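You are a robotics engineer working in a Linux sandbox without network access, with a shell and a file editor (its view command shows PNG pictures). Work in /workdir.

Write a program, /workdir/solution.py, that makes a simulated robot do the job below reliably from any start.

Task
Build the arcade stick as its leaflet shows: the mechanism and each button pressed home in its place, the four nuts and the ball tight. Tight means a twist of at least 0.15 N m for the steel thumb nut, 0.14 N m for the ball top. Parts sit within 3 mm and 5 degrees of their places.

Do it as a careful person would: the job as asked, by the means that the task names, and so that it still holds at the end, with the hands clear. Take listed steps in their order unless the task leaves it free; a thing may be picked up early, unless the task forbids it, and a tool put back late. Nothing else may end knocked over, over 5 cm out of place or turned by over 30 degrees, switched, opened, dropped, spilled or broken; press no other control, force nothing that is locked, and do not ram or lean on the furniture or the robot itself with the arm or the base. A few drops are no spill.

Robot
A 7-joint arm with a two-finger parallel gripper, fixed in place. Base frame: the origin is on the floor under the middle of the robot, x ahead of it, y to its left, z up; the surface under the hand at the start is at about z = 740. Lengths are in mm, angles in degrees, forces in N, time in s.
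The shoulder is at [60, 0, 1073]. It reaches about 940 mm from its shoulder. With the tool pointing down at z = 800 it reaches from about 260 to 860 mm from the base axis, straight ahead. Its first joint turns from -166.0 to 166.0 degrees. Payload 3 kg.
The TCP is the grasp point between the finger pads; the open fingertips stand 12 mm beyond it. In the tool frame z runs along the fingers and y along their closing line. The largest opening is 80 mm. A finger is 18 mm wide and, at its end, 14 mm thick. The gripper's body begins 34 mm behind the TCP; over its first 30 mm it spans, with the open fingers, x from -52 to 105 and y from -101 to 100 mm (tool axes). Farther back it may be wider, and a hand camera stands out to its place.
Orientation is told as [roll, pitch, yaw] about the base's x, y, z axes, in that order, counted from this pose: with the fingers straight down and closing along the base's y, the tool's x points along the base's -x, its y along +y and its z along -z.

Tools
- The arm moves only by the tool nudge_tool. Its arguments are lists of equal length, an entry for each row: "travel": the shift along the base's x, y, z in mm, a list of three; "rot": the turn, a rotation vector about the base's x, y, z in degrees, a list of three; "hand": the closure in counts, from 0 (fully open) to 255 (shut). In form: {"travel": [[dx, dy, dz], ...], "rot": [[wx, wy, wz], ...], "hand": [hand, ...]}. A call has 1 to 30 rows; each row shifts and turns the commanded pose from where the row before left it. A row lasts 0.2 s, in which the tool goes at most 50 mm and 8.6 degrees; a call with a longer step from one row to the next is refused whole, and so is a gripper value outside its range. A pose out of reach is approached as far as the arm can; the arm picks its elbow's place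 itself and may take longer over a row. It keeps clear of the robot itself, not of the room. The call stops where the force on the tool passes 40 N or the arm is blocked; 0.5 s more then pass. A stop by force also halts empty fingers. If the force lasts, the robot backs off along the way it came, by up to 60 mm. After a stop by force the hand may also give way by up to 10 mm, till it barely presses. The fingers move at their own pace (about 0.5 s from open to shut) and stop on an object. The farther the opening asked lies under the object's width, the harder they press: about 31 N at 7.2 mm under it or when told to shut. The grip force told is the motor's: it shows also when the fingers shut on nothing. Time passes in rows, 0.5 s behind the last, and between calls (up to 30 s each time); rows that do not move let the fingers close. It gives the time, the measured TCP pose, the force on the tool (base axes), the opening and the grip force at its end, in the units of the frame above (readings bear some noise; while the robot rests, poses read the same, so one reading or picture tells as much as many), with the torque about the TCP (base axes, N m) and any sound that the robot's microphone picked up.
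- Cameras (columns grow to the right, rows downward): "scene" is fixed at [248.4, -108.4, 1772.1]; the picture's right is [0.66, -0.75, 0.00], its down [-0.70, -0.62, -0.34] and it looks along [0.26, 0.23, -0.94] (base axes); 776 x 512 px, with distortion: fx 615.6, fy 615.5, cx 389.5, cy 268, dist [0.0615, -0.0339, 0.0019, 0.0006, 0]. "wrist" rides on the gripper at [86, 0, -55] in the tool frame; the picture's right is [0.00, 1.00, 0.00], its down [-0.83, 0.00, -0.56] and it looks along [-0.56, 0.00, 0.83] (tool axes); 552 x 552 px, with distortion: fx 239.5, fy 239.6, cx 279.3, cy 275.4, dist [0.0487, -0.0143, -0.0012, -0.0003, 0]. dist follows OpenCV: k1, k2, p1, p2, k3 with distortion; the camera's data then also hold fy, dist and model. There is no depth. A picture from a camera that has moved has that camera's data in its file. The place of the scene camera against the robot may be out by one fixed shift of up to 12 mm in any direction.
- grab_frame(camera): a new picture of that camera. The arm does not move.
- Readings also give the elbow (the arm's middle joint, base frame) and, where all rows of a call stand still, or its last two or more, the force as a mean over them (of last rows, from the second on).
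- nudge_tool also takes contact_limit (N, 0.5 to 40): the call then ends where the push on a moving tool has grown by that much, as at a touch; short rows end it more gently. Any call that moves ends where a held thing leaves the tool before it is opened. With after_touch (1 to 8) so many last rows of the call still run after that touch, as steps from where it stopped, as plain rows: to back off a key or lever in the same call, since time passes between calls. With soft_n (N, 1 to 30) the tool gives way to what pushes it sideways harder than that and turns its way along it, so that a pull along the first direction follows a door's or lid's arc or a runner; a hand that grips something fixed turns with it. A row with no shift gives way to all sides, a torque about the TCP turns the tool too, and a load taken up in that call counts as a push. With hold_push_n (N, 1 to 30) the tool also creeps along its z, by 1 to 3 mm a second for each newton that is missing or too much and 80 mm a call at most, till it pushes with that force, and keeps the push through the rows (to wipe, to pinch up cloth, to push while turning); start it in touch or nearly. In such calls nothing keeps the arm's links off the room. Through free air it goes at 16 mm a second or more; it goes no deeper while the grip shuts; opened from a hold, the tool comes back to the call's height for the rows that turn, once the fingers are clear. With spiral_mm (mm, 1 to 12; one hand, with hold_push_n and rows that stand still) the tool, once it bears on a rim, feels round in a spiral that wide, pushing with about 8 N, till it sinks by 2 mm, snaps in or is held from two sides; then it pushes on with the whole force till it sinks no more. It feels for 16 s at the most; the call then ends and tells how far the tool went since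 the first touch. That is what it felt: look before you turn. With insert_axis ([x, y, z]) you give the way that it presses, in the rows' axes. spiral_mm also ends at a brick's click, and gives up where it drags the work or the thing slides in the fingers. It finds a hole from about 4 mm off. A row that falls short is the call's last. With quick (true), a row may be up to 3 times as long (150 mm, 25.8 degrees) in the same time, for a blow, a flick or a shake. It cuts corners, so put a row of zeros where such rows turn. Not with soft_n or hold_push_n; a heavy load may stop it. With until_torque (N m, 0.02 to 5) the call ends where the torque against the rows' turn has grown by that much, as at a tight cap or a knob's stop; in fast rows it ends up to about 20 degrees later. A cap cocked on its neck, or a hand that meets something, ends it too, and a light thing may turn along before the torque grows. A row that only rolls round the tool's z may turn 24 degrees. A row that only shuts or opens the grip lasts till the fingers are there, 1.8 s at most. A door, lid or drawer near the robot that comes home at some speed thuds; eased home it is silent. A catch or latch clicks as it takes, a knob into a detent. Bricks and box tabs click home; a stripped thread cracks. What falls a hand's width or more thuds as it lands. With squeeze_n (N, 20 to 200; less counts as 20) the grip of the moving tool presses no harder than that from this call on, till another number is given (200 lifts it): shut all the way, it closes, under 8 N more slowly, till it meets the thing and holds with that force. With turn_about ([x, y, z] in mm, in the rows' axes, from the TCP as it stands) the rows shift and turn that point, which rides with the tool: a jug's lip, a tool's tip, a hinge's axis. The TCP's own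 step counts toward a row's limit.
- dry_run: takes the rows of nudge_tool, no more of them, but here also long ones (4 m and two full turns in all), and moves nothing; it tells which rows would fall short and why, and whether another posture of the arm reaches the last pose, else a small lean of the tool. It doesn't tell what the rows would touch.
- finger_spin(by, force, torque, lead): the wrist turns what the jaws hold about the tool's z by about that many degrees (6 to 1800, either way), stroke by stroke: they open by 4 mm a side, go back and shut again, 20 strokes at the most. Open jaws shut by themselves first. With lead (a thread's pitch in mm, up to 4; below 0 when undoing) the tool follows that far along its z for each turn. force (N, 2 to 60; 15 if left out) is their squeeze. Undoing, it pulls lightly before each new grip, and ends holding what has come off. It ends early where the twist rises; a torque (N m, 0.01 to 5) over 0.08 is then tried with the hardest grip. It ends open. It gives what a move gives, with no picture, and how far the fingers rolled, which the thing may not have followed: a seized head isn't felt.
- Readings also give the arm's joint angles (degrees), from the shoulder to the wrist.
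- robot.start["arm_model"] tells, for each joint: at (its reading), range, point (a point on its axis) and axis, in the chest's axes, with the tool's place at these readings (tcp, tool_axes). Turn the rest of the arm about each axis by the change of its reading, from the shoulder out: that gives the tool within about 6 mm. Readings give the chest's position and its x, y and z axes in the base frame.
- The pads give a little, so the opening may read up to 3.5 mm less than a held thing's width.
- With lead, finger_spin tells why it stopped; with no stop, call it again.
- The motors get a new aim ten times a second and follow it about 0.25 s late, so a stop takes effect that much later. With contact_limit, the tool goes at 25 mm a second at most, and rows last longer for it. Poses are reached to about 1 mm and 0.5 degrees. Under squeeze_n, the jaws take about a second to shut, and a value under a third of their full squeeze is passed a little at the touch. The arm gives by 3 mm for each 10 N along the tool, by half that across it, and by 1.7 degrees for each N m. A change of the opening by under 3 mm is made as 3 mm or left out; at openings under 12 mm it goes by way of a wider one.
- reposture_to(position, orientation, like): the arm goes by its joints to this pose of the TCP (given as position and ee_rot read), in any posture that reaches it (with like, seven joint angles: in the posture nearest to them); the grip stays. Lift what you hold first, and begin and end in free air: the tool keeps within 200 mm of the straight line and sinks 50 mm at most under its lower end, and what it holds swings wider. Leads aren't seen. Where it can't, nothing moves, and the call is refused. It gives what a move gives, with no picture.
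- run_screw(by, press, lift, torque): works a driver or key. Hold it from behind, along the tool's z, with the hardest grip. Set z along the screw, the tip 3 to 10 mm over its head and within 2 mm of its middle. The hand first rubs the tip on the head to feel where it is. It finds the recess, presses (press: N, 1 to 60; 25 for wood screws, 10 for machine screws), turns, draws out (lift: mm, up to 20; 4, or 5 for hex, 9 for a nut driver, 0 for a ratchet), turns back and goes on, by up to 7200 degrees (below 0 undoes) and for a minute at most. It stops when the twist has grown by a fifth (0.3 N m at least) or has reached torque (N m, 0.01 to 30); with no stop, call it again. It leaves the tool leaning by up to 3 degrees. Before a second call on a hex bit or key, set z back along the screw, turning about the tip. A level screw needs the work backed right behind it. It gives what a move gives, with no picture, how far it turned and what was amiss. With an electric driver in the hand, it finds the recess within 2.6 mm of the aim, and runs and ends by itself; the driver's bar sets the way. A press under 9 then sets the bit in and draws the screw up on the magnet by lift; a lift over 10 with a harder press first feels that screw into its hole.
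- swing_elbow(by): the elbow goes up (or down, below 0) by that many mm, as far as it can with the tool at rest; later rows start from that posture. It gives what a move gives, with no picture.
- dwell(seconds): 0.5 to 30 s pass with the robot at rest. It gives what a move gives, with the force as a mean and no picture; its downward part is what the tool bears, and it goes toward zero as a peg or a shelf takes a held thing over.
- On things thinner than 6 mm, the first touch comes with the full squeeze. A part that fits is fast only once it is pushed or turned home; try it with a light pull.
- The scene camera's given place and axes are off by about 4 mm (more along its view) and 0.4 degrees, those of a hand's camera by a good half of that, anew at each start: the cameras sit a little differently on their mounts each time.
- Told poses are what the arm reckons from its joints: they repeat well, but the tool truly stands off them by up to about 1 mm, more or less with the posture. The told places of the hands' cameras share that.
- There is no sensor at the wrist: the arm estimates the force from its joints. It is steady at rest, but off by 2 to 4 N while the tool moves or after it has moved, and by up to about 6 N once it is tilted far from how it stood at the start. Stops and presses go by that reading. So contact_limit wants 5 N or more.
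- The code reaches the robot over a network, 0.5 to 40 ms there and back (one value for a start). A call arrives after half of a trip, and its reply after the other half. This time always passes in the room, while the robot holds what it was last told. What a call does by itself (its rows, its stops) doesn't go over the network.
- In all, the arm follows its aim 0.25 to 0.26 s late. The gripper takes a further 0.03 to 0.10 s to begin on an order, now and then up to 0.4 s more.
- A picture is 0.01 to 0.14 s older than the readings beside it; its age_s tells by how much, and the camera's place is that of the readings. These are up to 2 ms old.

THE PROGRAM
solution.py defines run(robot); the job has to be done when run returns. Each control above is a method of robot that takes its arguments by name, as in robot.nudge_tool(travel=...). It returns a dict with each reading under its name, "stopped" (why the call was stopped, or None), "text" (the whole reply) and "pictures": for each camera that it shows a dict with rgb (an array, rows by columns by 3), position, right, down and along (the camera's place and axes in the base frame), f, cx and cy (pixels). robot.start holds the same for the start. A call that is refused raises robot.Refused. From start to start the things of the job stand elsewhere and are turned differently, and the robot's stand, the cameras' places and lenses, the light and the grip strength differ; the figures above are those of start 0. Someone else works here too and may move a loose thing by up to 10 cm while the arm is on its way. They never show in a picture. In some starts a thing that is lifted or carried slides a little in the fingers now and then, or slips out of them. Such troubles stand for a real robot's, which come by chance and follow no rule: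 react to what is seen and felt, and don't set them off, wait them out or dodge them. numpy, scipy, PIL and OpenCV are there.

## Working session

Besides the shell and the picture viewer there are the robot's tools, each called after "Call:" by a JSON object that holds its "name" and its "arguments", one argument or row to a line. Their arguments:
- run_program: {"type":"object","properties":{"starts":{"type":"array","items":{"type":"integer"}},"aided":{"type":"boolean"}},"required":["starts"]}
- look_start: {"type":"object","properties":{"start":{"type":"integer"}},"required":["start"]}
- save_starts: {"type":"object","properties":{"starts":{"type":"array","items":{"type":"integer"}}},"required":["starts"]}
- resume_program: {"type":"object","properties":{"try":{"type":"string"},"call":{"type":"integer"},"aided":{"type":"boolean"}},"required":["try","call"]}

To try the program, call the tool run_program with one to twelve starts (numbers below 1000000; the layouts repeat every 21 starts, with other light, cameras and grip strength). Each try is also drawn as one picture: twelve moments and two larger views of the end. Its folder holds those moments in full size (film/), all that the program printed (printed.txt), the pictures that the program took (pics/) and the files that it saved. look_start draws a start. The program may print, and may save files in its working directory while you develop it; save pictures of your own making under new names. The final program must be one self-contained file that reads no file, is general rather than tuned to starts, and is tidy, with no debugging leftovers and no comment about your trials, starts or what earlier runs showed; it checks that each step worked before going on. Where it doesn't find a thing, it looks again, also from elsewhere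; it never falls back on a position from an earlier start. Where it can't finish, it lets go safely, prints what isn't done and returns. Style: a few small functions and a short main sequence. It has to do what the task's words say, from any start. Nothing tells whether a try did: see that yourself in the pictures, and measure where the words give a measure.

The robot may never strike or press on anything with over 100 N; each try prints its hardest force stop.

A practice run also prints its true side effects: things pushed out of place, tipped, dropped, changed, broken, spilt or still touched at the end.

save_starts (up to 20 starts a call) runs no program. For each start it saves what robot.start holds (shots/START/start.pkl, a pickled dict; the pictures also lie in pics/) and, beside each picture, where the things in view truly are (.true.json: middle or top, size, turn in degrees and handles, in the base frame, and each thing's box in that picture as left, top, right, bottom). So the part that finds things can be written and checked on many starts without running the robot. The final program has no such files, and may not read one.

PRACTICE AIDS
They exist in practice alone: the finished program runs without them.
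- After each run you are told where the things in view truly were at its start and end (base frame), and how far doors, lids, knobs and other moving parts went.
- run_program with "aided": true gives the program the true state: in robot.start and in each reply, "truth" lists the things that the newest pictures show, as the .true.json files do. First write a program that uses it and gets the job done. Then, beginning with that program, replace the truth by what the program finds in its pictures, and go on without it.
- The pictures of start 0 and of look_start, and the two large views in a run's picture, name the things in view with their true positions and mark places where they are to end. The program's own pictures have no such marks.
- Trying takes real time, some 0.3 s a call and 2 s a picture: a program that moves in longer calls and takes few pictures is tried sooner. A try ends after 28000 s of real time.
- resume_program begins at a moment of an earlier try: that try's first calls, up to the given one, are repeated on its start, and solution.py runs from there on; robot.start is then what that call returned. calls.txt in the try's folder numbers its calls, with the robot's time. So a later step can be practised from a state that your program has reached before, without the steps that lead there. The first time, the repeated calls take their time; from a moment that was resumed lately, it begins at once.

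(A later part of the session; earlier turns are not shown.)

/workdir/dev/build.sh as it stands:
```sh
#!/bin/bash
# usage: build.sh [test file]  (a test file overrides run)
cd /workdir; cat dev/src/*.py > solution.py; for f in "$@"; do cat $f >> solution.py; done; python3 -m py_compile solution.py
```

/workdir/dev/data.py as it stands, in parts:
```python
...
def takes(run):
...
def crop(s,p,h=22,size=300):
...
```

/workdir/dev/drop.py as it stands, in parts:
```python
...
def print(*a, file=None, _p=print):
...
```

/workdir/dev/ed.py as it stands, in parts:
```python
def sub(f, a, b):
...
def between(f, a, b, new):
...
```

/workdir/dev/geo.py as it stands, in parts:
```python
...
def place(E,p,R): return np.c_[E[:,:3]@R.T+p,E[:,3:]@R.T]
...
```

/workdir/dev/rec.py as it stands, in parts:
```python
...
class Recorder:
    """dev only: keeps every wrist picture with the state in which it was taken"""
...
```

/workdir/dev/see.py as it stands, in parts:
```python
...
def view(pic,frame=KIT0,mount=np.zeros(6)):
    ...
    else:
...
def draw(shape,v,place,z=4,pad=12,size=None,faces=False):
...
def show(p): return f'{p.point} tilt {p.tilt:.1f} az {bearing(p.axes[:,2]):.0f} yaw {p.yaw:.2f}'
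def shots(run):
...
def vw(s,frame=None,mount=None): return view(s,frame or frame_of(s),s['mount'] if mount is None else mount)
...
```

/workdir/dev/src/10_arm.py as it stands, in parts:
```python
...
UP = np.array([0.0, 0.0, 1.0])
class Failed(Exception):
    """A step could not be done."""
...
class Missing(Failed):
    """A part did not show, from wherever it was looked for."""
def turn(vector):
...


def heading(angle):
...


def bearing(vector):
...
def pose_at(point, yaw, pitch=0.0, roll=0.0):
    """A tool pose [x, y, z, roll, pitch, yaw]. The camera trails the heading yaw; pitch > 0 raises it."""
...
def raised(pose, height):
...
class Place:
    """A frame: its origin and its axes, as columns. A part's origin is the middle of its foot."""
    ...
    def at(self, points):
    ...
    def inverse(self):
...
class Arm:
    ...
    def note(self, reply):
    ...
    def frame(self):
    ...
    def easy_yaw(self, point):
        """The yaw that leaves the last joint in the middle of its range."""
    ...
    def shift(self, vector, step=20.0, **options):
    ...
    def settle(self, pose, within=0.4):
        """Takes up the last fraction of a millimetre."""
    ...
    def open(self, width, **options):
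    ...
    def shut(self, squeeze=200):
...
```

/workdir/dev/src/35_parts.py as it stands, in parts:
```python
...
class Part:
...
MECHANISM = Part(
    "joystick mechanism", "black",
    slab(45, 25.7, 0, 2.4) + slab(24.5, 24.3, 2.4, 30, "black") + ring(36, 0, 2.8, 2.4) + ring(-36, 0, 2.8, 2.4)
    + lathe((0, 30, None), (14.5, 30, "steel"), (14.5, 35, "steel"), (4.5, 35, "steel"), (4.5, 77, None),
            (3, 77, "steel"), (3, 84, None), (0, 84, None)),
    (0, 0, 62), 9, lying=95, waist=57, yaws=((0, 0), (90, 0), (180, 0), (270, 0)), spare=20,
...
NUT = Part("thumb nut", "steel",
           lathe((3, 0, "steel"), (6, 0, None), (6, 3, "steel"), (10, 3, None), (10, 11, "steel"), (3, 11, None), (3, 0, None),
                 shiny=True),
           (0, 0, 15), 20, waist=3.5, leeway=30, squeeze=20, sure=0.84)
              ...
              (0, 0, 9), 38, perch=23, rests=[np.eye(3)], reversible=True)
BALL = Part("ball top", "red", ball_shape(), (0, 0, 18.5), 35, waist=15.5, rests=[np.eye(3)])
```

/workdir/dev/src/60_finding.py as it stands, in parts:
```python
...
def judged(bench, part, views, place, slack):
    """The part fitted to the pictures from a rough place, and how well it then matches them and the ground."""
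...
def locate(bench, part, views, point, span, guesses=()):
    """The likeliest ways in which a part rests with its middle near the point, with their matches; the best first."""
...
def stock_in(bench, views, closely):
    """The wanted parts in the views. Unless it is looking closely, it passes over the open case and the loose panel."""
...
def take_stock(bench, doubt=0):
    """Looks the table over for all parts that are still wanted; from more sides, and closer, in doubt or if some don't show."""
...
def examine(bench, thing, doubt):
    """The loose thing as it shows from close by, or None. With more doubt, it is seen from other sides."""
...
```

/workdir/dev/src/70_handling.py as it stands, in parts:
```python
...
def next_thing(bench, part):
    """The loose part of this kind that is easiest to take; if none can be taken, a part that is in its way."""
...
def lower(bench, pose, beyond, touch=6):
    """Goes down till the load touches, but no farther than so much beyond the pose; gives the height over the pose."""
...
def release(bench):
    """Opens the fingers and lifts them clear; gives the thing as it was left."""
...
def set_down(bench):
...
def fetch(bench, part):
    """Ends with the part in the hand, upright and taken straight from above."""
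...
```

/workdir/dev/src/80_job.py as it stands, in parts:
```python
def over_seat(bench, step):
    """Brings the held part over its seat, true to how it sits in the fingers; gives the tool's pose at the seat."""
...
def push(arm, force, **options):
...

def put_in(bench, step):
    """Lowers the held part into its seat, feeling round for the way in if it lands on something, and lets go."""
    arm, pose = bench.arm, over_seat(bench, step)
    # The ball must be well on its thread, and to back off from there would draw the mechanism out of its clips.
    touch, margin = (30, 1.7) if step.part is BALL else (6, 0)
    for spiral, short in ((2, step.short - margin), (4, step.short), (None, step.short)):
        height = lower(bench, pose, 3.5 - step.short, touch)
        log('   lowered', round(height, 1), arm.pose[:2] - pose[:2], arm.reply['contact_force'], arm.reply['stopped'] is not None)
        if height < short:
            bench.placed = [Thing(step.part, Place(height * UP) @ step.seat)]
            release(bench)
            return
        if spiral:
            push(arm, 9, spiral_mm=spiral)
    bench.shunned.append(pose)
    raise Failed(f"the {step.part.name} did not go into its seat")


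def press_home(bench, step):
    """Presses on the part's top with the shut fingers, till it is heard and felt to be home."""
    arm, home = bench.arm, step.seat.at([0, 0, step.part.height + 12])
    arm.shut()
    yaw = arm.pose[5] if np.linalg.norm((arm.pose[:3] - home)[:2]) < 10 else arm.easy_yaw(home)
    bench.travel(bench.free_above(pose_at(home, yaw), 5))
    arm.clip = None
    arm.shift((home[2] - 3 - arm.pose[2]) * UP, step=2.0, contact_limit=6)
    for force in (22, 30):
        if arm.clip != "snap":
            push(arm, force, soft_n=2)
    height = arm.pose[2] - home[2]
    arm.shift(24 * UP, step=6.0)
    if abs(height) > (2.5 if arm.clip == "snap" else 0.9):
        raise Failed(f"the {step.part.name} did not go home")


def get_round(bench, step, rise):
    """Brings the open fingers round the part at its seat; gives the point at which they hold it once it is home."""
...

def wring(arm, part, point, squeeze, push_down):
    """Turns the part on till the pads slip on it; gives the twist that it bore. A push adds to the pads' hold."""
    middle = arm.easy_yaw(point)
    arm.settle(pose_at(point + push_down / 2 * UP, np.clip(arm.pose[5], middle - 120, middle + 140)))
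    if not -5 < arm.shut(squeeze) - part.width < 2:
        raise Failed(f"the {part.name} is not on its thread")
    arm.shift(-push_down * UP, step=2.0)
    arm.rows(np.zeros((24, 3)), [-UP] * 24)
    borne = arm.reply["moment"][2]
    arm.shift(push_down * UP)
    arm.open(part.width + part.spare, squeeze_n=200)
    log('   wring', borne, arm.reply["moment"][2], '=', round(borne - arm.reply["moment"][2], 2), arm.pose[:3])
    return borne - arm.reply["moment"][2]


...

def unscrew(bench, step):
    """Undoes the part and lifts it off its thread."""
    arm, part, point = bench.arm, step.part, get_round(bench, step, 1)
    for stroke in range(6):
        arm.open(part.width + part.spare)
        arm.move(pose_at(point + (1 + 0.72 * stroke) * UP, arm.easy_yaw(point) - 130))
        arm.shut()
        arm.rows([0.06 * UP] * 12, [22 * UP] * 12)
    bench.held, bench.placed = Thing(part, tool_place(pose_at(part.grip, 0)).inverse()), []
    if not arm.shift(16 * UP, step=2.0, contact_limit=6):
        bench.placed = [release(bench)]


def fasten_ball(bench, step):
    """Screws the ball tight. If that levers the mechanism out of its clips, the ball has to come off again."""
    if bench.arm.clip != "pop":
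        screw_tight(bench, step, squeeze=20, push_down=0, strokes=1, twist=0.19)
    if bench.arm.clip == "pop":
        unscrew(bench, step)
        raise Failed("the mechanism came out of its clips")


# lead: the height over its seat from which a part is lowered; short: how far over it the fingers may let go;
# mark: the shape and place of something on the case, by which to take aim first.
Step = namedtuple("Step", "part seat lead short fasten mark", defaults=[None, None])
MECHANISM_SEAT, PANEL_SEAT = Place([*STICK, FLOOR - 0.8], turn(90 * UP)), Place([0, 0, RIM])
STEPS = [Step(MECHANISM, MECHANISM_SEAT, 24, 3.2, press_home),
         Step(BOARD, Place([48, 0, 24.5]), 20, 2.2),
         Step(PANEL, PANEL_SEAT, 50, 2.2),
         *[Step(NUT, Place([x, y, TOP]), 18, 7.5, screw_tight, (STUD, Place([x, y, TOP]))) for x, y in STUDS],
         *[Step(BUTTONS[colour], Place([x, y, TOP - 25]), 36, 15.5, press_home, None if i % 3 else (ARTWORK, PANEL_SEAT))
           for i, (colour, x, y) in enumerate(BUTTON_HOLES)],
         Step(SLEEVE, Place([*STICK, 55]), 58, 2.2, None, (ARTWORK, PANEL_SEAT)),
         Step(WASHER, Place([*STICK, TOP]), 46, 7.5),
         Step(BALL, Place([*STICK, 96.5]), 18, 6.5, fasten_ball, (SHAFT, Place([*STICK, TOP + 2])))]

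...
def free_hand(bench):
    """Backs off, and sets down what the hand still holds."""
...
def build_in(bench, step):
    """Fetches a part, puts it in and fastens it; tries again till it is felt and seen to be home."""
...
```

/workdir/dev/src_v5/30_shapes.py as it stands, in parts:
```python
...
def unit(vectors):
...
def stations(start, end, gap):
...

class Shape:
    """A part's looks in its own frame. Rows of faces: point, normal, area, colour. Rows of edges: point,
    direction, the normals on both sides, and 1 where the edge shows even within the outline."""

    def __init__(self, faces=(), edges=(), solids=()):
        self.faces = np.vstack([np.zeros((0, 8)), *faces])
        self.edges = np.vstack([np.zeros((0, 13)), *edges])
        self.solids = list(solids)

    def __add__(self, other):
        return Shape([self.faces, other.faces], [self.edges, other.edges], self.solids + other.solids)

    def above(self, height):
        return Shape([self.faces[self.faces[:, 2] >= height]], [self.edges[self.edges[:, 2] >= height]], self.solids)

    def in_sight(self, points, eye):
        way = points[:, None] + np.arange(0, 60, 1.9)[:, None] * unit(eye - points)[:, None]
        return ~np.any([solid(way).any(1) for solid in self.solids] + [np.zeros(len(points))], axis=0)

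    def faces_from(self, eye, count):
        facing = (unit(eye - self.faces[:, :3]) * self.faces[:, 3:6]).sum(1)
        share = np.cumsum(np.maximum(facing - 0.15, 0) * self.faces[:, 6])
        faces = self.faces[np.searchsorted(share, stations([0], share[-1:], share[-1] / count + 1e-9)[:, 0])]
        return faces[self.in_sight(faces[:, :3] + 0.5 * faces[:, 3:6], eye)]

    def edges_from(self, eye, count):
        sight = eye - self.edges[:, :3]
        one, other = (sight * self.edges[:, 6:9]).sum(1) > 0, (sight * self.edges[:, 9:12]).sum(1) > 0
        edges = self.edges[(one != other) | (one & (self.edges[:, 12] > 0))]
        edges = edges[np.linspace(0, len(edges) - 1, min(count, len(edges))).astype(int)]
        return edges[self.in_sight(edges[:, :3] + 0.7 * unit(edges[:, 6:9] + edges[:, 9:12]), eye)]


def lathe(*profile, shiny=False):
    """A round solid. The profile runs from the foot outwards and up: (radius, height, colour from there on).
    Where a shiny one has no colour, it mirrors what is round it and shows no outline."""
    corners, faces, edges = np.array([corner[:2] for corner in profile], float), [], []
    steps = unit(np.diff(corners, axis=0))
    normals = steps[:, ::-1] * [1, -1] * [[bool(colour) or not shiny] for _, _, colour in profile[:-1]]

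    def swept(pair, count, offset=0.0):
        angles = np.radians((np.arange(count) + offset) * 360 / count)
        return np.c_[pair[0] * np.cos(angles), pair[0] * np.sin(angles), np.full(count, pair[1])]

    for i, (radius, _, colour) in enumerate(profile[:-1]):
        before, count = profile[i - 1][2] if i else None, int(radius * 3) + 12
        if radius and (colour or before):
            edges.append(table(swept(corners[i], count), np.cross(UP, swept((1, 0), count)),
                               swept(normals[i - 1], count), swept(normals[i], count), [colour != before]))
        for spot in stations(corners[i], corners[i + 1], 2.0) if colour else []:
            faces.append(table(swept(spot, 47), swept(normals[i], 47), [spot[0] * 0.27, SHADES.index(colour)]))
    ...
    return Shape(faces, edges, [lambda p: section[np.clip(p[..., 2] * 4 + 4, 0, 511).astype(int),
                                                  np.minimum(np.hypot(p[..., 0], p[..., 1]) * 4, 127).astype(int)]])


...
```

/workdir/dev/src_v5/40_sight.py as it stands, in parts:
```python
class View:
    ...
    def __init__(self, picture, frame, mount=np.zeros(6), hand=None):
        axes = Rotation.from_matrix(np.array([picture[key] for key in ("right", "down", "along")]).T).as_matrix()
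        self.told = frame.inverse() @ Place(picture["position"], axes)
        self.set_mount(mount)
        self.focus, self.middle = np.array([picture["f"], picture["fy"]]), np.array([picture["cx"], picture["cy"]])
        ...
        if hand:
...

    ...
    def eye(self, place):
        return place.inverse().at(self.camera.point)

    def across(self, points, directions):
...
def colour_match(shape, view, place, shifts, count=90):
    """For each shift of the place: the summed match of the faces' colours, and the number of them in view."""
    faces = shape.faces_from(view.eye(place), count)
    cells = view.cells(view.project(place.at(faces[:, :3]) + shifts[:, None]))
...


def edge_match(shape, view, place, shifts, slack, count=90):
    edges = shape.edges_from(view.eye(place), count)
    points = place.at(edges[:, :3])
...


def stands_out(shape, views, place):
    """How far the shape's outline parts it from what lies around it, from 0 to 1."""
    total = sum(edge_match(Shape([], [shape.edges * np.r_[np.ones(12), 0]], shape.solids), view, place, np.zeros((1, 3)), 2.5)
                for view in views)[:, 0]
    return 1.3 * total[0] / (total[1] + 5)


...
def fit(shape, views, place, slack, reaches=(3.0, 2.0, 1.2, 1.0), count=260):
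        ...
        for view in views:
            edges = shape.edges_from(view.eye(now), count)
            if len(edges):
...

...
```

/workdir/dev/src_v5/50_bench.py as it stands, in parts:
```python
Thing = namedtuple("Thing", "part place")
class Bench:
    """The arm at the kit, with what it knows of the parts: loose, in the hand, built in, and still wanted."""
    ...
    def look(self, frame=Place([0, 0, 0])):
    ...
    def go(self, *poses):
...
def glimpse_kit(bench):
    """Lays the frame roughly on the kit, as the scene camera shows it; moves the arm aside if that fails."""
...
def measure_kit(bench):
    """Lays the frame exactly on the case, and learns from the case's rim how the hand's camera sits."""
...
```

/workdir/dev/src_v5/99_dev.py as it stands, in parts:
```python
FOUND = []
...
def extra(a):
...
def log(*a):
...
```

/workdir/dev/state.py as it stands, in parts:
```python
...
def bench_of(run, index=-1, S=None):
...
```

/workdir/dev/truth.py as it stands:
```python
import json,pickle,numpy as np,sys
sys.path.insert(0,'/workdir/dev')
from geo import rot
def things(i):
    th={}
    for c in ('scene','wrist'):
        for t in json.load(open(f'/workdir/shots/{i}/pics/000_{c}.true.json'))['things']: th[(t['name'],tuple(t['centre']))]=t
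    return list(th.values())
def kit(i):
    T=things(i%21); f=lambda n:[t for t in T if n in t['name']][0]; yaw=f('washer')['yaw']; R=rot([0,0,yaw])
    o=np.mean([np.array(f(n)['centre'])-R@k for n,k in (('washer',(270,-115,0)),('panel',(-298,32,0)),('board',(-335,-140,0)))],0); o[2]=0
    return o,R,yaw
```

```bash
cd /workdir; cat dev/ed.py; cat dev/see.py | cut -c1-220; cat /tmp/rim.py; cat dev/data.py | cut -c1-220; cat dev/state.py | cut -c1-220
```

```text
def sub(f, a, b):
    f='/workdir/dev/src/'+f; s=open(f).read(); assert s.count(a)==1, (f,a,s.count(a)); open(f,'w').write(s.replace(a,b))
def between(f, a, b, new):
    f='/workdir/dev/src/'+f; s=open(f).read(); i=s.index(a); j=s.index(b,i+1) if b else len(s); open(f,'w').write(s[:i]+new+s[j:])
"""offline helpers on top of the built sources"""
import glob,pickle,sys,time
sys.path.insert(0,'/workdir/dev')
for _f in sorted(glob.glob('/workdir/dev/src/*.py')): exec(compile(open(_f).read(),_f,'exec'))
from mont import mont
import truth as TR
np.set_printoptions(precision=2,suppress=True,linewidth=170)
def load(run): return pickle.load(open(glob.glob(f'/workdir/runs/{run}*/shots.pkl')[0],'rb'))
KIT0=Place([585,170,740],turn([0,0,-90]))
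def kitframe(i):
    o,R,yaw=TR.kit(i); return Place([o[0],o[1],740],R)
NOM=Place([86,0,-55],np.array([[0,1,0],[-.8266,0,-.5628],[-.5628,0,.8266]]).T)
def view(pic,frame=KIT0,mount=np.zeros(6)):
    if 'pose' in pic:
        tool=frame.inverse()@Place(pic['origin'],turn(pic['angle']*UP))@tool_place(pic['pose'])
    else:
        tool=View(pic,frame).camera@NOM.inverse()
    v=View(pic,frame,mount,(tool,pic.get('width',80))); v.tool=tool; v.rgb=pic['rgb']; return v
def draw(shape,v,place,z=4,pad=12,size=None,faces=False):
    e=shape.edges_from(v.eye(place),400); uv=v.project(place.at(e[:,:3])); ok=v.free[v.cells(uv)]>0
    g=uv[(uv>0).all(1)&(uv<v.size).all(1)]
    if not len(g): return v.rgb[::2,::2].copy()
    c=(g.min(0)+g.max(0))/2; h=(g.max(0)-g.min(0)).max()/2+pad
    if size: z=size/(2*h)
    M=np.array([[z,0,z*(h-c[0])],[0,z,z*(h-c[1])]]); im=cv2.warpAffine(v.rgb,M,(int(2*h*z+.5),)*2,flags=cv2.INTER_CUBIC)
    for p,o in zip(uv,ok): cv2.circle(im,tuple(np.round(((p-c+h)*z)*16).astype(int)),16,(255,0,255) if o else (0,255,255),-1,cv2.LINE_AA,4)
    return im
def show(p): return f'{p.point} tilt {p.tilt:.1f} az {bearing(p.axes[:,2]):.0f} yaw {p.yaw:.2f}'
def shots(run):
    out=[]
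    with open(glob.glob(f'/workdir/runs/{run}/shots.pkl')[0],'rb') as f:
        while f.peek():
            s=pickle.load(f); s['rgb']=cv2.imdecode(s['rgb'],1); out.append(s)
    return out
def frame_of(s): return Place(s['origin'],turn(s['angle']*UP))
def vw(s,frame=None,mount=None): return view(s,frame or frame_of(s),s['mount'] if mount is None else mount)
class Fake:
    def __init__(s,i): s.start=pickle.load(open(f'/workdir/shots/{i}/start.pkl','rb'))
def bench_at(i):
    b=Bench(Fake(i)); k=kitframe(i); b.arm.origin,b.arm.angle=k.point,k.yaw; return b
exec(open('/workdir/dev/see.py').read()); exec(open('/workdir/dev/data.py').read()); exec(open('/workdir/dev/state.py').read())
ims=[]
for run in ('045_start2','045_start12'):
    L=closest(run,'nut',6,lambda t:t['tilt']==90)
    for d,i,s,p,t in L: print(run,i,round(d),p,t['yaw']); ims.append(crop(s,p,20,250))
cv2.imwrite('/tmp/v.png',np.vstack([np.hstack(ims[:6]),np.hstack(ims[6:12])])[...,::-1])
"""takes(run): for each grip: part, place, the shots that belong to it (exec after see.py)"""
P={s.part.name:s.part for s in STEPS}
def takes(run):
    S=shots(run); out=[]
    for i,s in enumerate(S):
        if s['held'] and not S[i-1]['held']:
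            part=P[s['held'][0]]; c=[Place(p,a) for n,p,a in S[i-1]['loose'] if n==part.name]
            place=min(c,key=lambda p:np.linalg.norm(p.point-s['pose'][:3])); n=4 if part is BALL else 2
            j=i+1
            while j<len(S) and S[j]['held']: j+=1
            out.append(dict(run=run,part=part,place=place,exam=S[i-1-n:i-1],poised=S[i-1],taken=s,held=S[i+1:j],after=S[j:j+2]))
    return out
def runs(n): return [d.split('/')[-1]+'/..' [:0] for d in sorted(glob.glob(f'/workdir/runs/{n}_start*'))]
def true_of(s,point):
    f=frame_of(s); T=[(np.linalg.norm(f.inverse().at(t['centre'])-point),t) for t in s['truth'] or []]
    d,t=min(T,key=lambda x:x[0]) if T else (99,None)
    return (f.inverse().at(t['centre']),t['tilt']) if d<15 else None
def crop(s,p,h=22,size=300):
    v=vw(s); c=v.project(np.array(p,float)); r=h*v.focus[0]/abs((np.array(p)-v.camera.point)@v.camera.axes[:,2]); z=size/(2*r)
    return cv2.warpAffine(s['rgb'],np.array([[z,0,z*(r-c[0])],[0,z,z*(r-c[1])]]),(size,size),flags=cv2.INTER_CUBIC)
def closest(run,name,n=4,cond=lambda t:True):
    out=[]
    for i,s in enumerate(shots(run)):
        if s['tag']=='kit': continue
        for t in s['truth'] or []:
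            if name in t['name'] and cond(t):
                p=frame_of(s).inverse().at(t['centre']); v=vw(s)
                if v.free[v.cells(v.project(p))] or s['held']: out.append((np.linalg.norm(v.camera.point-p),i,s,p,t))
    return sorted(out,key=lambda x:x[0])[:n]
"""bench_of(run, index): the bench as it was at a shot (exec after see.py, data.py)"""
def bench_of(run, index=-1, S=None):
    S = S or shots(run); s = S[index]; i = int(run.split('start')[1]) % 21
    b = Bench(Fake(i)); b.arm.origin, b.arm.angle = s['origin'], s['angle']; b.mount = s['mount']
    k = int(s['tag']) if s['tag'].isdigit() else 0
    b.built = [Thing(st.part, st.seat) for st in STEPS[:k]]; b.wanted = [st.part for st in STEPS[k:]]
    b.loose = [Thing(P[n], Place(p, a)) for n, p, a in s['loose']]
    b.held = s['held'] and Thing(P[s['held'][0]], Place(*s['held'][1:]))
    return b
def log(*a): print(*a)
```

```bash
cd /workdir; cp -r dev/src dev/src_v6; cat > /tmp/e.py <<'EOF'
exec(open('/workdir/dev/ed.py').read())
between('80_job.py','def put_in(','def press_home(','''def feel_in(bench, step, pose):
    """Lowers the held part into its seat, feeling round for the way in if it lands on something; True once it is in."""
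    for spiral in (2, 4, None):
        height = lower(bench, pose, 3.5 - step.short)
        log('   lowered', round(height, 1), bench.arm.pose[:2] - pose[:2], bench.arm.reply['contact_force'], bench.arm.reply['stopped'] is not None)
        if height < step.short:
            return True
        if spiral:
            push(bench.arm, 9, spiral_mm=spiral)
    return False


def dab_on(bench, step, pose):
    """Sets the ball on its thread. To rub it or back it off on the shaft would lever the mechanism out of its clips,
    so it is lifted and tried a little aside where it lands on the shaft's tip."""
    for offset in [np.zeros(3), *[1.1 * heading(side) for side in (0, 180, 90, 270)]]:
        bench.arm.settle(raised(pose, 12) + np.r_[offset, 0, 0, 0], 0.3)
        for _ in range(2):
            height = lower(bench, pose, 0.5 - step.short, touch=30)
            log('   dabbed', round(height, 1), bench.arm.pose[:2] - pose[:2], bench.arm.reply['contact_force'], bench.arm.reply['stopped'] is not None)
            if height < step.short:
                return True
    return False


def put_in(bench, step):
    """Brings the held part into its seat and lets go."""
    pose = over_seat(bench, step)
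    if not (dab_on if step.part is BALL else feel_in)(bench, step, pose):
        bench.shunned.append(pose)
        raise Failed(f"the {step.part.name} did not go into its seat")
    bench.placed = [Thing(step.part, Place((bench.arm.pose[2] - pose[2]) * UP) @ step.seat)]
    release(bench)


''')
between('80_job.py','def wring(','def unscrew(','''def stroke(arm, part, pose, push_down, angle, rows):
    """From this pose, bears down on the part and turns it on, or lets the pads slip on it; gives the twist that it bore."""
    arm.settle(pose, 0.3)
    if not -5 < arm.shut(part.squeeze if part is BALL else 200) - part.width < 2:
        raise Failed(f"the {part.name} is not on its thread")
    arm.shift(-push_down * UP, step=3.0 if part is BALL else 2.0)
    arm.rows([-angle / 360 / rows * UP] * rows, [-angle / rows * UP] * rows)
    borne = arm.reply["moment"][2]
    if part is NUT:
        arm.shift(push_down * UP)
    arm.open(part.width + part.spare, squeeze_n=200)
    log('   stroke', angle, borne, arm.reply["moment"][2], '=', round(borne - arm.reply["moment"][2], 2), arm.pose[:3])
    return borne - arm.reply["moment"][2]


def fasten_nut(bench, step):
    """Runs the nut down its stud till the twist rises, and then wrings it with all that the grip and a push will carry.
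    The readings of the twist are rough, so their mean has to tell that the nut holds; more clearly, if no rise was felt."""
    arm, point = bench.arm, get_round(bench, step, 3)
    middle = arm.easy_yaw(point)
    for spell in range(6):
        arm.settle(pose_at(point + 3 * UP, arm.pose[5]))
        risen = arm.note(bench.robot.finger_spin(by=1800, force=15, torque=0.15, lead=1.0))["stopped"]
        log('   spin', arm.pose[:3], extra(arm), arm.reply['finger_force'])
        arm.open(NUT.width + NUT.spare, squeeze_n=200)
        if risen or spell:
            poses = (pose_at(point + 3.5 * UP, np.clip(arm.pose[5], middle - 120, middle + 140)) for _ in range(4))
            if np.mean([stroke(arm, NUT, pose, 7, 24, 24) for pose in poses]) > (0.065 if risen else 0.12):
                return arm.shift(20 * UP, step=6.0)
    raise Failed("the thumb nut did not get tight")


''')
between('80_job.py','def fasten_ball(','# lead: the height','''def fasten_ball(bench, step):
    """Screws the ball down with a soft grip and short strokes, slowly at the end, till it twice bears a tight twist.
    If that levers the mechanism out of its clips, the ball has to come off again."""
    arm, point = bench.arm, get_round(bench, step, 4)
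    turned, twists = 0, [0.0, 0.0]
    while min(twists[-2:]) < 0.19 and turned < 2400 and arm.clip != "pop":
        angle, rows = (24, 24) if twists[-1] >= 0.19 else (120, 8) if turned < 1200 else (60, 30)
        pose = pose_at(point + max(0, 4 - turned / 360) * UP, arm.easy_yaw(point) + 120)
        twists.append(stroke(arm, BALL, pose, 3, angle, rows))
        turned += angle
    if arm.clip == "pop":
        unscrew(bench, step)
        raise Failed("the mechanism came out of its clips")
    if min(twists[-2:]) < 0.19:
        raise Failed("the ball top did not get tight")
    arm.shift(38 * UP, step=6.0)


''')
sub('80_job.py','18, 7.5, screw_tight,','18, 7.5, fasten_nut,')
sub('80_job.py','18, 6.5, fasten_ball,','18, 5.2, fasten_ball,')
sub('80_job.py','for stroke in range(6):','for count in range(6):')
sub('80_job.py','(1 + 0.72 * stroke)','(1 + 0.72 * count)')
sub('35_parts.py','waist=15.5, rests=[np.eye(3)])','waist=15.5, rests=[np.eye(3)], squeeze=20)')
EOF
python3 /tmp/e.py; python3 /tmp/rim.py
```

```text
045_start2 112 144 [ 217.82 -171.54   21.  ] -150.0
045_start2 101 147 [ 217.82 -171.54   21.  ] -150.0
045_start2 100 147 [ 217.82 -171.54   21.  ] -150.0
045_start2 102 148 [ 217.82 -171.54   21.  ] -150.0
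045_start2 99 149 [ 217.82 -171.54   21.  ] -150.0
045_start2 113 197 [ 217.82 -171.54   21.  ] -150.0
045_start12 73 144 [ 234.1  -168.85   21.  ] 75.0
045_start12 74 144 [ 234.1  -168.85   21.  ] 75.0
045_start12 72 149 [ 234.1  -168.85   21.  ] 75.0
045_start12 75 149 [ 234.1  -168.85   21.  ] 75.0
045_start12 86 150 [ 234.1  -168.85   21.  ] 75.0
045_start12 83 161 [ 234.1  -168.85   21.  ] 75.0
```

```bash
cd /workdir; cat > /tmp/e.py <<'EOF'
exec(open('/workdir/dev/ed.py').read())
between('30_shapes.py','class Shape:','    def swept(','''class Shape:
    """A part's looks in its own frame. Rows of faces: point, normal, area, colour. Rows of edges: point,
    direction, the normals on both sides, and 1 where the edge shows even within the outline.
    A shiny shape shows only where it mirrors the ceiling; elsewhere it looks like the ground round it."""

    def __init__(self, faces=(), edges=(), solids=(), shiny=False):
        self.faces = np.vstack([np.zeros((0, 8)), *faces])
        self.edges = np.vstack([np.zeros((0, 13)), *edges])
        self.solids, self.shiny = list(solids), shiny

    def __add__(self, other):
        return Shape([self.faces, other.faces], [self.edges, other.edges], self.solids + other.solids)

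    def above(self, height):
        return Shape([self.faces[self.faces[:, 2] >= height]], [self.edges[self.edges[:, 2] >= height]], self.solids, self.shiny)

    def outline(self):
        return Shape([], [self.edges * np.r_[np.ones(12), 0]], self.solids, self.shiny)

    def in_sight(self, points, eye):
        way = points[:, None] + np.arange(0, 60, 1.9)[:, None] * unit(eye - points)[:, None]
        return ~np.any([solid(way).any(1) for solid in self.solids] + [np.zeros(len(points))], axis=0)

    def facing(self, points, normals, eye, up):
        """How squarely the faces at these points show to the eye; 0 or less where they don't."""
        sight = unit(eye - points)
        facing = (sight * normals).sum(1)
        return facing * ((2 * facing[:, None] * normals - sight) @ up > RULE) if self.shiny else facing

    def faces_from(self, eye, up, count):
        share = np.cumsum(np.maximum(self.facing(self.faces[:, :3], self.faces[:, 3:6], eye, up) - 0.15, 0) * self.faces[:, 6])
        faces = self.faces[np.searchsorted(share, stations([0], share[-1:], share[-1] / count + 1e-9)[:, 0])]
        return faces[self.in_sight(faces[:, :3] + 0.5 * faces[:, 3:6], eye)]

    def edges_from(self, eye, up, count):
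        one, other = (self.facing(self.edges[:, :3], self.edges[:, i:i + 3], eye, up) > 0 for i in (6, 9))
        edges = self.edges[(one != other) | (one & (self.edges[:, 12] > 0))]
        edges = edges[np.linspace(0, len(edges) - 1, min(count, len(edges))).astype(int)]
        return edges[self.in_sight(edges[:, :3] + 0.7 * unit(edges[:, 6:9] + edges[:, 9:12]), eye)]


RULE = 0.0
def lathe(*profile, shiny=False):
    """A round solid. The profile runs from the foot outwards and up: (radius, height, colour from there on)."""
    corners, faces, edges = np.array([corner[:2] for corner in profile], float), [], []
    steps = unit(np.diff(corners, axis=0))
    normals = steps[:, ::-1] * [1, -1]

''')
sub('30_shapes.py',"127).astype(int)]])","127).astype(int)]], shiny)")
sub('35_parts.py','''lathe((3, 0, "steel"), (6, 0, None), (6, 3, "steel"), (10, 3, None), (10, 11, "steel"), (3, 11, None), (3, 0, None),
                 shiny=True),''','''lathe(*[(*corner, "steel") for corner in ((3, 0), (6, 0), (6, 3), (10, 3), (10, 11))], (3, 11, None), (3, 0, None),
                 shiny=True),''')
sub('40_sight.py','''        self.told = frame.inverse() @ Place(picture["position"], axes)
''','''        self.told, self.up = frame.inverse() @ Place(picture["position"], axes), frame.axes[2]
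''')
sub('40_sight.py','''        return place.inverse().at(self.camera.point)
''','''        """The camera's place, and the way up, in the frame of a part."""
        return place.inverse().at(self.camera.point), self.up @ place.axes
''')
sub('40_sight.py','shape.faces_from(view.eye(place), count)','shape.faces_from(*view.eye(place), count)')
sub('40_sight.py','shape.edges_from(view.eye(place), count)','shape.edges_from(*view.eye(place), count)')
sub('40_sight.py','shape.edges_from(view.eye(now), count)','shape.edges_from(*view.eye(now), count)')
between('40_sight.py','    total = sum(edge_match(Shape([]','    return 1.3','''    total = sum(edge_match(shape.outline(), view, place, np.zeros((1, 3)), 2.5) for view in views)[:, 0]
''')
EOF
python3 /tmp/e.py; sed -i 's/shape.edges_from(v.eye(place),400)/shape.edges_from(*v.eye(place),400)/' dev/see.py
cat > /tmp/rim2.py <<'EOF'
exec(open('/workdir/dev/see.py').read()); exec(open('/workdir/dev/data.py').read()); exec(open('/workdir/dev/state.py').read())
rows=[]
for run,idx,p in (('045_start2',(101,102),(217.8,-171.5,21)),('045_start12',(74,75),(234.1,-168.85,21))):
    S=shots(run); b=bench_of(run,idx[0],S); V=[vw(S[i]) for i in idx]
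    for RULE in (0.0,):
        fits=locate(b,NUT,V,np.array(p)+[2,1,0],12)
        for t,m in fits: print(run,RULE,round(m,2),show(t.place),t.place.at([0,0,5.5])-p)
        t=next(t for t,m in fits if 70<t.place.tilt<110)
        rows.append(np.hstack([draw(NUT.shape,v,t.place,size=330,pad=8)[:330,:330] for v in V]+[crop(S[i],p,18,330) for i in idx]))
cv2.imwrite('/tmp/v.png',np.vstack(rows)[...,::-1])
EOF
python3 /tmp/rim2.py
```

```text
045_start2 0.0 0.91 [ 221.77 -169.05   20.59] tilt 91.1 az -150 yaw 40.21 [-0.81 -0.27 -0.52]
045_start2 0.0 0.9 [ 221.07 -168.21   20.7 ] tilt 90.7 az -147 yaw -15.74 [-1.32  0.26 -0.37]
045_start2 0.0 0.83 [ 223.88 -173.28   20.16] tilt 90.3 az -171 yaw 25.63 [ 0.65 -2.66 -0.86]
045_start2 0.0 0.65 [ 215.89 -172.8    10.24] tilt 1.1 az 97 yaw -0.00 [-1.92 -1.19 -5.26]
045_start2 0.0 0.59 [ 211.96 -173.16   22.11] tilt 179.3 az 130 yaw -0.00 [-5.88 -1.61 -4.39]
045_start12 0.0 0.91 [ 239.38 -165.     20.93] tilt 90.3 az -153 yaw -22.45 [ 0.37  1.37 -0.1 ]
045_start12 0.0 0.9 [ 239.18 -164.9    21.35] tilt 89.6 az -148 yaw -163.33 [0.42 1.02 0.39]
045_start12 0.0 0.86 [ 240.37 -167.63   20.9 ] tilt 90.0 az -168 yaw -126.19 [ 0.89  0.09 -0.09]
045_start12 0.0 0.68 [ 235.57 -168.94   23.37] tilt 179.6 az -136 yaw -0.00 [ 1.44 -0.12 -3.12]
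045_start12 0.0 0.68 [ 232.12 -168.15   10.55] tilt 1.8 az 135 yaw 0.02 [-2.1   0.82 -4.95]
```

View /tmp/v.png

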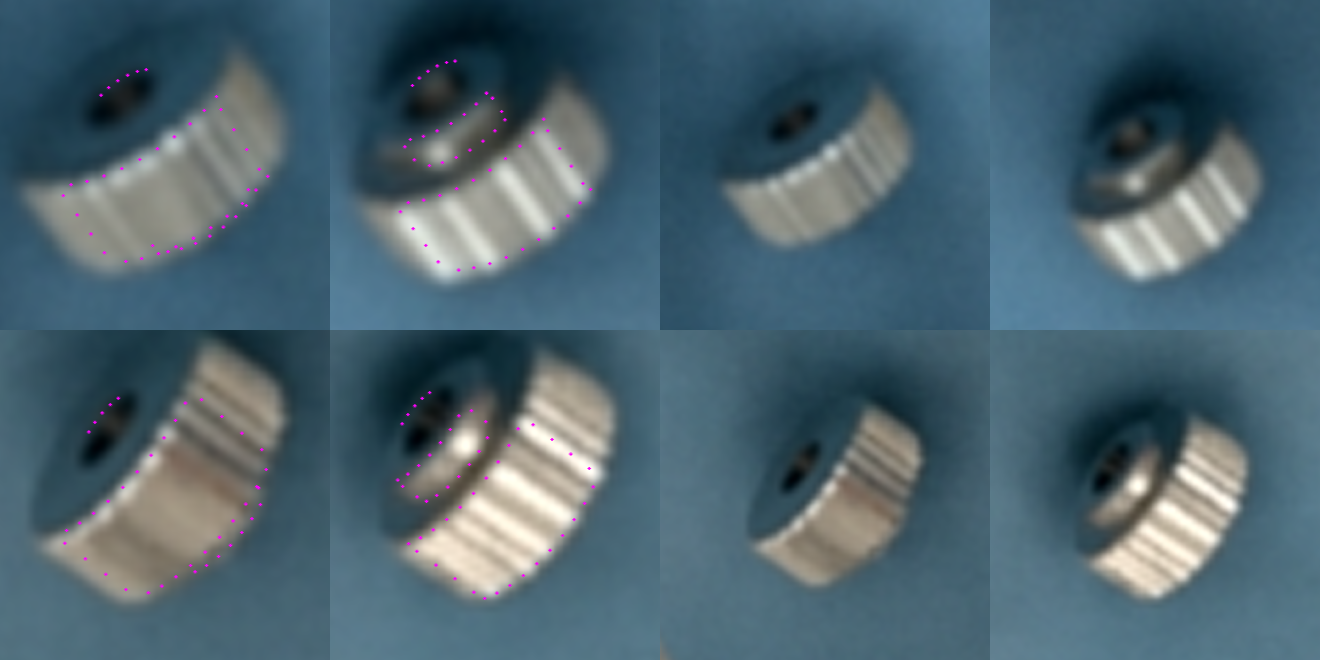

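```bash
cd /workdir; cat > /tmp/e.py <<'EOF'
exec(open('/workdir/dev/ed.py').read())
sub('30_shapes.py','''        sight = unit(eye - points)
        facing = (sight * normals).sum(1)
        return facing * ((2 * facing[:, None] * normals - sight) @ up > RULE) if self.shiny else facing
''','''        return (unit(eye - points) * normals).sum(1) * (normals @ up > RULE if self.shiny else 1)
''')
EOF
python3 /tmp/e.py
cat > /tmp/rim2.py <<'EOF'
exec(open('/workdir/dev/see.py').read()); exec(open('/workdir/dev/data.py').read()); exec(open('/workdir/dev/state.py').read())
rows=[]
for run,idxs,p in (('045_start2',((101,102),(99,100)),(217.8,-171.5,21)),('045_start12',((74,75),(72,73)),(234.1,-168.85,21))):
  S=shots(run)
  for idx in idxs:
    b=bench_of(run,idx[0],S); V=[vw(S[i]) for i in idx]
    for RULE in (0.15,0.3,0.45):
        fits=locate(b,NUT,V,np.array(p)+[2,1,0],12)
        t,m=fits[0]; print(run,RULE,round(m,2),show(t.place),t.place.at([0,0,5.5])-p, [(round(m,2),round(t.place.tilt),round(bearing(t.place.axes[:,2]))) for t,m in fits[1:]],
          'reversed', round(judged(b,NUT,V,t.place@Place([0,0,14],turn([180,0,0])),(4,4,1.5,2,2,4))[1],2))
        if RULE==0.3 and idx==idxs[0]: rows.append(np.hstack([draw(NUT.shape,v,t.place,size=330,pad=8)[:330,:330] for v in V]))
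cv2.imwrite('/tmp/v.png',np.hstack(rows)[...,::-1])
EOF
python3 /tmp/rim2.py
```

```text
045_start2 0.15 0.9 [ 221.88 -169.12   20.62] tilt 91.3 az -150 yaw 12.59 [-0.68 -0.37 -0.51] [(np.float64(0.9), 91, -146), (np.float64(0.81), 91, 35), (np.float64(0.65), 1, 97), (np.float64(0.59), 179, 130)] reversed 0.81
045_start2 0.3 0.9 [ 221.83 -168.99   20.71] tilt 90.7 az -146 yaw 49.35 [-0.53 -0.56 -0.36] [(np.float64(0.9), 92, -150), (np.float64(0.8), 91, 35), (np.float64(0.65), 1, 97), (np.float64(0.59), 179, 130)] reversed 0.81
045_start2 0.45 0.9 [ 222.07 -169.29   20.7 ] tilt 91.7 az -150 yaw 34.90 [-0.51 -0.51 -0.46] [(np.float64(0.89), 91, -146), (np.float64(0.8), 91, 36), (np.float64(0.65), 1, 97), (np.float64(0.59), 179, 130)] reversed 0.8
045_start2 0.15 0.9 [ 221.89 -169.07   20.53] tilt 90.9 az -150 yaw 7.13 [-0.67 -0.33 -0.55] [(np.float64(0.9), 90, -146), (np.float64(0.8), 91, 35), (np.float64(0.66), 1, 93), (np.float64(0.6), 179, 136)] reversed 0.81
045_start2 0.3 0.9 [ 221.84 -168.89   20.63] tilt 90.0 az -146 yaw -39.35 [-0.52 -0.47 -0.38] [(np.float64(0.89), 91, -150), (np.float64(0.81), 91, 35), (np.float64(0.66), 1, 93), (np.float64(0.6), 179, 136)] reversed 0.81
045_start2 0.45 0.89 [ 221.86 -169.     20.63] tilt 90.0 az -146 yaw 161.92 [-0.48 -0.59 -0.37] [(np.float64(0.88), 91, -151), (np.float64(0.8), 91, 35), (np.float64(0.66), 1, 93), (np.float64(0.6), 179, 136)] reversed 0.8
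045_start12 0.15 0.91 [ 239.54 -165.24   20.7 ] tilt 90.4 az -153 yaw 17.22 [ 0.53  1.13 -0.34] [(np.float64(0.91), 91, -151), (np.float64(0.82), 89, 24), (np.float64(0.68), 180, -136), (np.float64(0.68), 2, 135)] reversed 0.83
045_start12 0.3 0.92 [ 239.53 -165.28   20.72] tilt 90.2 az -154 yaw -23.38 [ 0.5   1.12 -0.3 ] [(np.float64(0.92), 90, -150), (np.float64(0.83), 89, 24), (np.float64(0.68), 180, -136), (np.float64(0.68), 2, 135)] reversed 0.84
045_start12 0.45 0.92 [ 239.66 -165.49   20.68] tilt 90.5 az -154 yaw 90.14 [ 0.63  0.93 -0.36] [(np.float64(0.9), 91, -150), (np.float64(0.81), 89, 23), (np.float64(0.68), 180, -136), (np.float64(0.68), 2, 135)] reversed 0.84
045_start12 0.15 0.92 [ 239.54 -165.09   20.66] tilt 90.4 az -152 yaw 57.92 [ 0.58  1.19 -0.38] [(np.float64(0.91), 90, -149), (np.float64(0.83), 89, 26), (np.float64(0.68), 1, 128), (np.float64(0.66), 180, -9)] reversed 0.84
045_start12 0.3 0.92 [ 239.31 -164.81   20.75] tilt 90.2 az -149 yaw -36.09 [ 0.48  1.24 -0.27] [(np.float64(0.92), 90, -152), (np.float64(0.85), 89, 31), (np.float64(0.68), 1, 128), (np.float64(0.66), 180, -9)] reversed 0.85
045_start12 0.45 0.92 [ 239.56 -165.18   20.67] tilt 90.3 az -152 yaw 89.80 [ 0.59  1.11 -0.36] [(np.float64(0.92), 90, -149), (np.float64(0.85), 89, 31), (np.float64(0.68), 1, 128), (np.float64(0.66), 180, -9)] reversed 0.85
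```

```bash
cd /workdir; nproc; ls dev/*.py; ls runs | tail -40 | tr '\n' ' '; cat > /tmp/e.py <<'EOF'
exec(open('/workdir/dev/ed.py').read())
sub('30_shapes.py','RULE = 0.0\n','')
sub('30_shapes.py','> RULE if','> 0.3 if')
sub('30_shapes.py','only where it mirrors the ceiling; elsewhere it looks like the ground round it.','only where it faces upwards; elsewhere it mirrors the ground round it.')
EOF
python3 /tmp/e.py
cat > dev/regnut.py <<'EOF'
exec(open('/workdir/dev/see.py').read()); exec(open('/workdir/dev/data.py').read()); exec(open('/workdir/dev/state.py').read())
cv2.setNumThreads(1)
def log(*a): pass
run=sys.argv[1]; S=shots(run); sv=[i for i,s in enumerate(S) if s['tag']=='survey']
b=bench_of(run,sv[0],S); V=[vw(S[i]) for i in sv[:6]]
old=bench_of(run,sv[-1]+1,S).loose
b.loose=stock_in(b,V,False)
out=f'{run} n={len(b.loose)} '
for t in b.loose:
    o=min((o for o in old if o.part is t.part),key=lambda o:np.linalg.norm(o.place.at(o.part.middle)-t.place.at(t.part.middle)),default=None)
    d=np.linalg.norm(o.place.at(o.part.middle)-t.place.at(t.part.middle)) if o else 999
    if d>4 or (t.part is NUT and t.place.tilt>15): out+=f'[{t.part.name} d{d:.0f} T{t.place.tilt:.0f}] '
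ms=sorted([(round(m,2),round(t.place.tilt)) for t,m in FOUND if t.part is NUT],reverse=True)
out+=' '.join(f'{m}/{T}' for m,T in ms[:7])+' | '
for k in takes(run):
    if k['part'] is NUT:
        V=[vw(s) for s in k['exam']]; f=locate(b,NUT,V,k['place'].at(NUT.middle),12,[k['place']])
        oth=max((m for t,m in f if t.place.tilt>30),default=0)
        out+=f"{f[0][1]:.2f}/T{f[0][0].place.tilt:.0f}/d{np.linalg.norm((f[0][0].place.point-k['place'].point)[:2]):.1f}/{oth:.2f} "
print(out)
EOF
export OMP_NUM_THREADS=1 OPENBLAS_NUM_THREADS=1; time (ls runs | grep -E '^04[24]_' | xargs -P 4 -n 1 python3 dev/regnut.py 2>&1 | tail -40)
```

```text
2
dev/ballx.py
dev/base.py
dev/data.py
dev/drop.py
dev/ed.py
dev/exp.py
dev/geo.py
dev/mont.py
dev/rec.py
dev/see.py
dev/slid.py
dev/state.py
dev/survey.py
dev/t.py
dev/truth.py
dev/tune.py
042_start49 042_start51 042_start57 042_start58 043_start1 043_start12 043_start13 043_start14 043_start15 043_start16 043_start2 043_start20 043_start5 043_start7 043_start8 043_start9 044_start12 044_start13 044_start14 044_start15 044_start16 044_start2 044_start3 044_start4 044_start5 044_start6 044_start8 044_start9 045_start0 045_start1 045_start10 045_start12 045_start13 045_start14 045_start15 045_start17 045_start2 045_start7 045_start8 045_start9 042_start11 n=18 1.03/1 1.03/1 1.02/1 1.01/1 0.79/90 0.76/0 0.72/89 | 1.02/T1/d0.1/0.77 1.01/T1/d0.4/0.75 1.03/T1/d0.1/0.81 1.03/T1/d0.1/0.79 1.02/T1/d0.1/0.81 
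042_start12 n=18 1.04/1 1.03/1 1.03/1 1.02/0 0.84/90 0.73/90 0.73/0 | 
042_start1 n=18 0.99/0 0.98/1 0.98/0 0.97/1 0.79/89 0.72/90 0.7/90 | 1.00/T1/d0.6/0.77 1.01/T0/d0.1/0.78 1.03/T1/d0.1/0.79 1.02/T0/d0.1/0.78 1.00/T0/d0.1/0.77 1.03/T0/d0.1/0.76 
042_start41 n=18 [red button d175 T1] [ball top d204 T0] 1.03/1 1.03/1 1.02/1 1.0/1 0.82/89 0.75/90 0.75/89 | 0.94/T1/d0.9/0.75 1.03/T1/d0.1/0.79 0.35/T89/d6.3/0.35 0.98/T1/d0.1/0.79 1.00/T1/d0.1/0.79 
042_start45 n=18 1.03/1 1.03/0 1.02/1 1.0/1 0.76/90 0.74/91 0.72/89 | 0.96/T1/d1.7/0.83 0.98/T1/d0.2/0.73 0.98/T1/d0.6/0.77 0.14/T0/d12.6/0.13 1.03/T0/d0.1/0.82 0.94/T179/d0.1/0.94 
042_start42 n=18 1.02/1 1.02/1 1.01/1 1.0/1 0.77/90 0.75/91 0.74/89 | 0.98/T0/d2.3/0.81 0.99/T2/d0.4/0.72 1.03/T1/d0.1/0.81 1.02/T1/d0.2/0.78 
042_start46 n=18 1.04/1 1.03/1 1.02/1 1.0/0 0.84/90 0.76/90 0.76/90 | 0.96/T2/d0.3/0.80 1.03/T1/d0.2/0.83 0.98/T2/d0.6/0.70 1.03/T1/d0.2/0.82 1.03/T1/d0.1/0.81 1.03/T1/d0.1/0.83 
042_start44 n=18 0.98/1 0.98/1 0.98/1 0.98/0 0.85/90 0.77/91 0.75/90 | 1.00/T1/d1.2/0.73 1.02/T1/d0.2/0.81 1.02/T1/d0.1/0.79 1.01/T1/d0.1/0.79 0.84/T2/d1.1/0.73 1.01/T1/d0.1/0.77 
042_start58 n=18 [red button d92 T0] [ball top d185 T0] 1.04/1 1.04/1 1.04/0 1.02/1 0.84/89 0.75/90 0.73/90 | 0.98/T1/d0.5/0.72 1.02/T1/d0.1/0.79 1.01/T0/d0.1/0.81 1.01/T1/d0.1/0.79 
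042_start51 n=18 [red button d93 T0] [ball top d229 T0] 1.03/1 1.03/1 1.02/1 1.02/1 0.77/91 0.77/90 0.76/90 | 0.98/T2/d0.6/0.73 1.01/T0/d0.0/0.82 1.02/T1/d0.2/0.79 0.37/T89/d7.6/0.37 1.03/T1/d0.1/0.81 
042_start57 n=18 1.02/0 1.02/0 1.0/0 0.99/1 0.84/90 0.75/90 0.75/90 | 0.98/T1/d0.2/0.77 1.02/T0/d0.1/0.78 1.03/T1/d0.1/0.80 1.03/T1/d0.1/0.84 1.02/T1/d0.1/0.80 
042_start49 n=18 1.02/1 1.01/1 1.01/0 1.0/1 0.75/90 0.74/90 0.73/90 | 0.98/T1/d0.8/0.73 0.98/T0/d0.7/0.77 0.87/T0/d2.4/0.86 1.01/T0/d0.1/0.77 1.02/T1/d0.1/0.78 
044_start13 n=18 1.04/1 1.03/1 1.02/1 1.01/1 0.78/90 0.77/90 0.76/90 | 1.03/T0/d0.1/0.81 
044_start14 n=18 1.03/0 0.97/0 0.95/0 0.94/0 0.77/90 0.74/89 0.74/89 | 1.02/T1/d0.2/0.78 1.00/T0/d0.1/0.78 1.02/T1/d0.2/0.79 0.96/T2/d4.3/0.78 
044_start12 n=18 1.03/1 1.03/0 1.02/0 0.98/0 0.85/90 0.75/90 0.73/89 | 1.00/T0/d0.1/0.78 0.98/T0/d0.1/0.76 0.94/T0/d0.1/0.75 0.95/T0/d1.1/0.79 0.97/T1/d0.9/0.78 
044_start15 n=18 1.03/1 1.02/1 1.01/0 0.99/1 0.83/90 0.78/90 0.77/90 | 0.99/T0/d0.6/0.78 0.99/T0/d0.0/0.77 1.01/T0/d0.1/0.80 0.04/T90/d14.2/0.04 
044_start16 n=18 1.01/0 1.01/0 1.0/0 0.99/0 0.78/89 0.73/89 0.72/90 | 1.02/T1/d0.2/0.76 
044_start2 n=18 1.03/1 1.02/1 1.01/0 1.0/1 0.83/91 0.75/89 0.73/90 | 1.02/T1/d0.6/0.74 1.02/T1/d0.1/0.78 1.01/T1/d0.1/0.77 0.95/T0/d1.5/0.79 
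044_start3 n=18 1.02/1 1.01/1 1.01/1 1.01/0 0.77/90 0.75/91 0.75/90 | 0.59/T88/d3.4/0.59 
044_start4 n=18 1.03/1 1.02/1 1.0/1 1.0/1 0.81/89 0.76/90 0.75/89 | 1.04/T1/d0.1/0.82 
044_start5 n=18 1.03/0 1.02/0 1.01/1 1.0/1 0.82/89 0.77/90 0.75/89 | 0.95/T1/d0.9/0.76 0.99/T1/d0.1/0.81 0.99/T1/d0.1/0.81 0.85/T2/d2.7/0.74 
044_start6 n=18 1.05/1 1.04/1 1.04/1 1.03/1 0.83/90 0.81/89 0.73/89 | 0.95/T1/d0.3/0.76 0.98/T0/d0.0/0.75 0.99/T0/d0.0/0.75 0.95/T1/d2.4/0.77 
044_start8 n=18 1.02/0 1.01/0 1.0/0 0.99/0 0.82/90 0.74/90 0.74/90 | 0.54/T90/d10.8/0.54 
Traceback (most recent call last):
  File "/workdir/dev/regnut.py", line 15, in <module>
    for k in takes(run):
             ~~~~~^^^^^
  File "<string>", line 8, in takes
ValueError: min() iterable argument is empty
real	7m1.758s
user	13m32.701s
sys	0m11.291s
```

```bash
cd /workdir; cat > dev/ballx2.py <<'EOF'


import time, traceback
LIAR = Part("liar nut", "steel", lathe((3, 0, "steel"), (10, 0, "steel"), (10, 8, "steel"), (6, 8, "steel"), (6, 11, "steel"), (3, 11, None), (3, 0, None), shiny=True),
            (0, 0, 15), 20, waist=3.5, leeway=30, squeeze=20, sure=0.84)
OTHER = Part('other nut', 'steel', NUT.shape, NUT.grip, 20)
FLIP = Place(11 * UP, turn([180, 0, 0]))
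def find(bench, part):
    for doubt in range(3):
        thing = examine(bench, next_thing(bench, part), doubt)
        if thing: return thing
    raise Missing('no ' + part.name)
def run(robot):
    robot = Recorder(robot); b = robot.bench = Bench(robot); a = b.arm; t0 = time.time()
    def state(*names):
        b.look(); return [(t['name'][:9], t['centre'], t['tilt']) for t in robot.truth if any(n in t['name'] for n in names)]
    try:
        glimpse_kit(b); measure_kit(b); take_stock(b); build_in(b, STEPS[0]); log('X ready', round(time.time() - t0))
        robot.tag = '17'
        build_in(b, STEPS[17]._replace(mark=(MECHANISM.shape.above(30), MECHANISM_SEAT)))
        log('X ball', a.clip, round(time.time() - t0), state('joys', 'ball'))
    except Exception as e:
        log('FAILED', traceback.format_exc()); print('FAILED', e)
        with suppress(Failed): free_hand(b)
    try:
        robot.tag = 'flip'; mine = next_thing(b, NUT)
        b.loose = [Thing(LIAR, t.place @ FLIP) if t is mine else Thing(OTHER, t.place) if t.part is NUT else t for t in b.loose]
        for part in (LIAR, NUT):
            for attempt in range(3):
                try: fetch(b, part); break
                except Missing: raise
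                except Failed as e: log('X TROUBLE', e); free_hand(b)
            set_down(b); log('X fetched', part.name, round(time.time() - t0), state('nut'))
            b.loose = [Thing(NUT, t.place @ FLIP) if t.part is LIAR else t for t in b.loose]
    except Exception as e:
        log('FAILED', traceback.format_exc()); print('FAILED', e)
        with suppress(Failed): free_hand(b)
EOF
dev/build.sh dev/rec.py dev/ballx2.py
```

```text
(no output)
```

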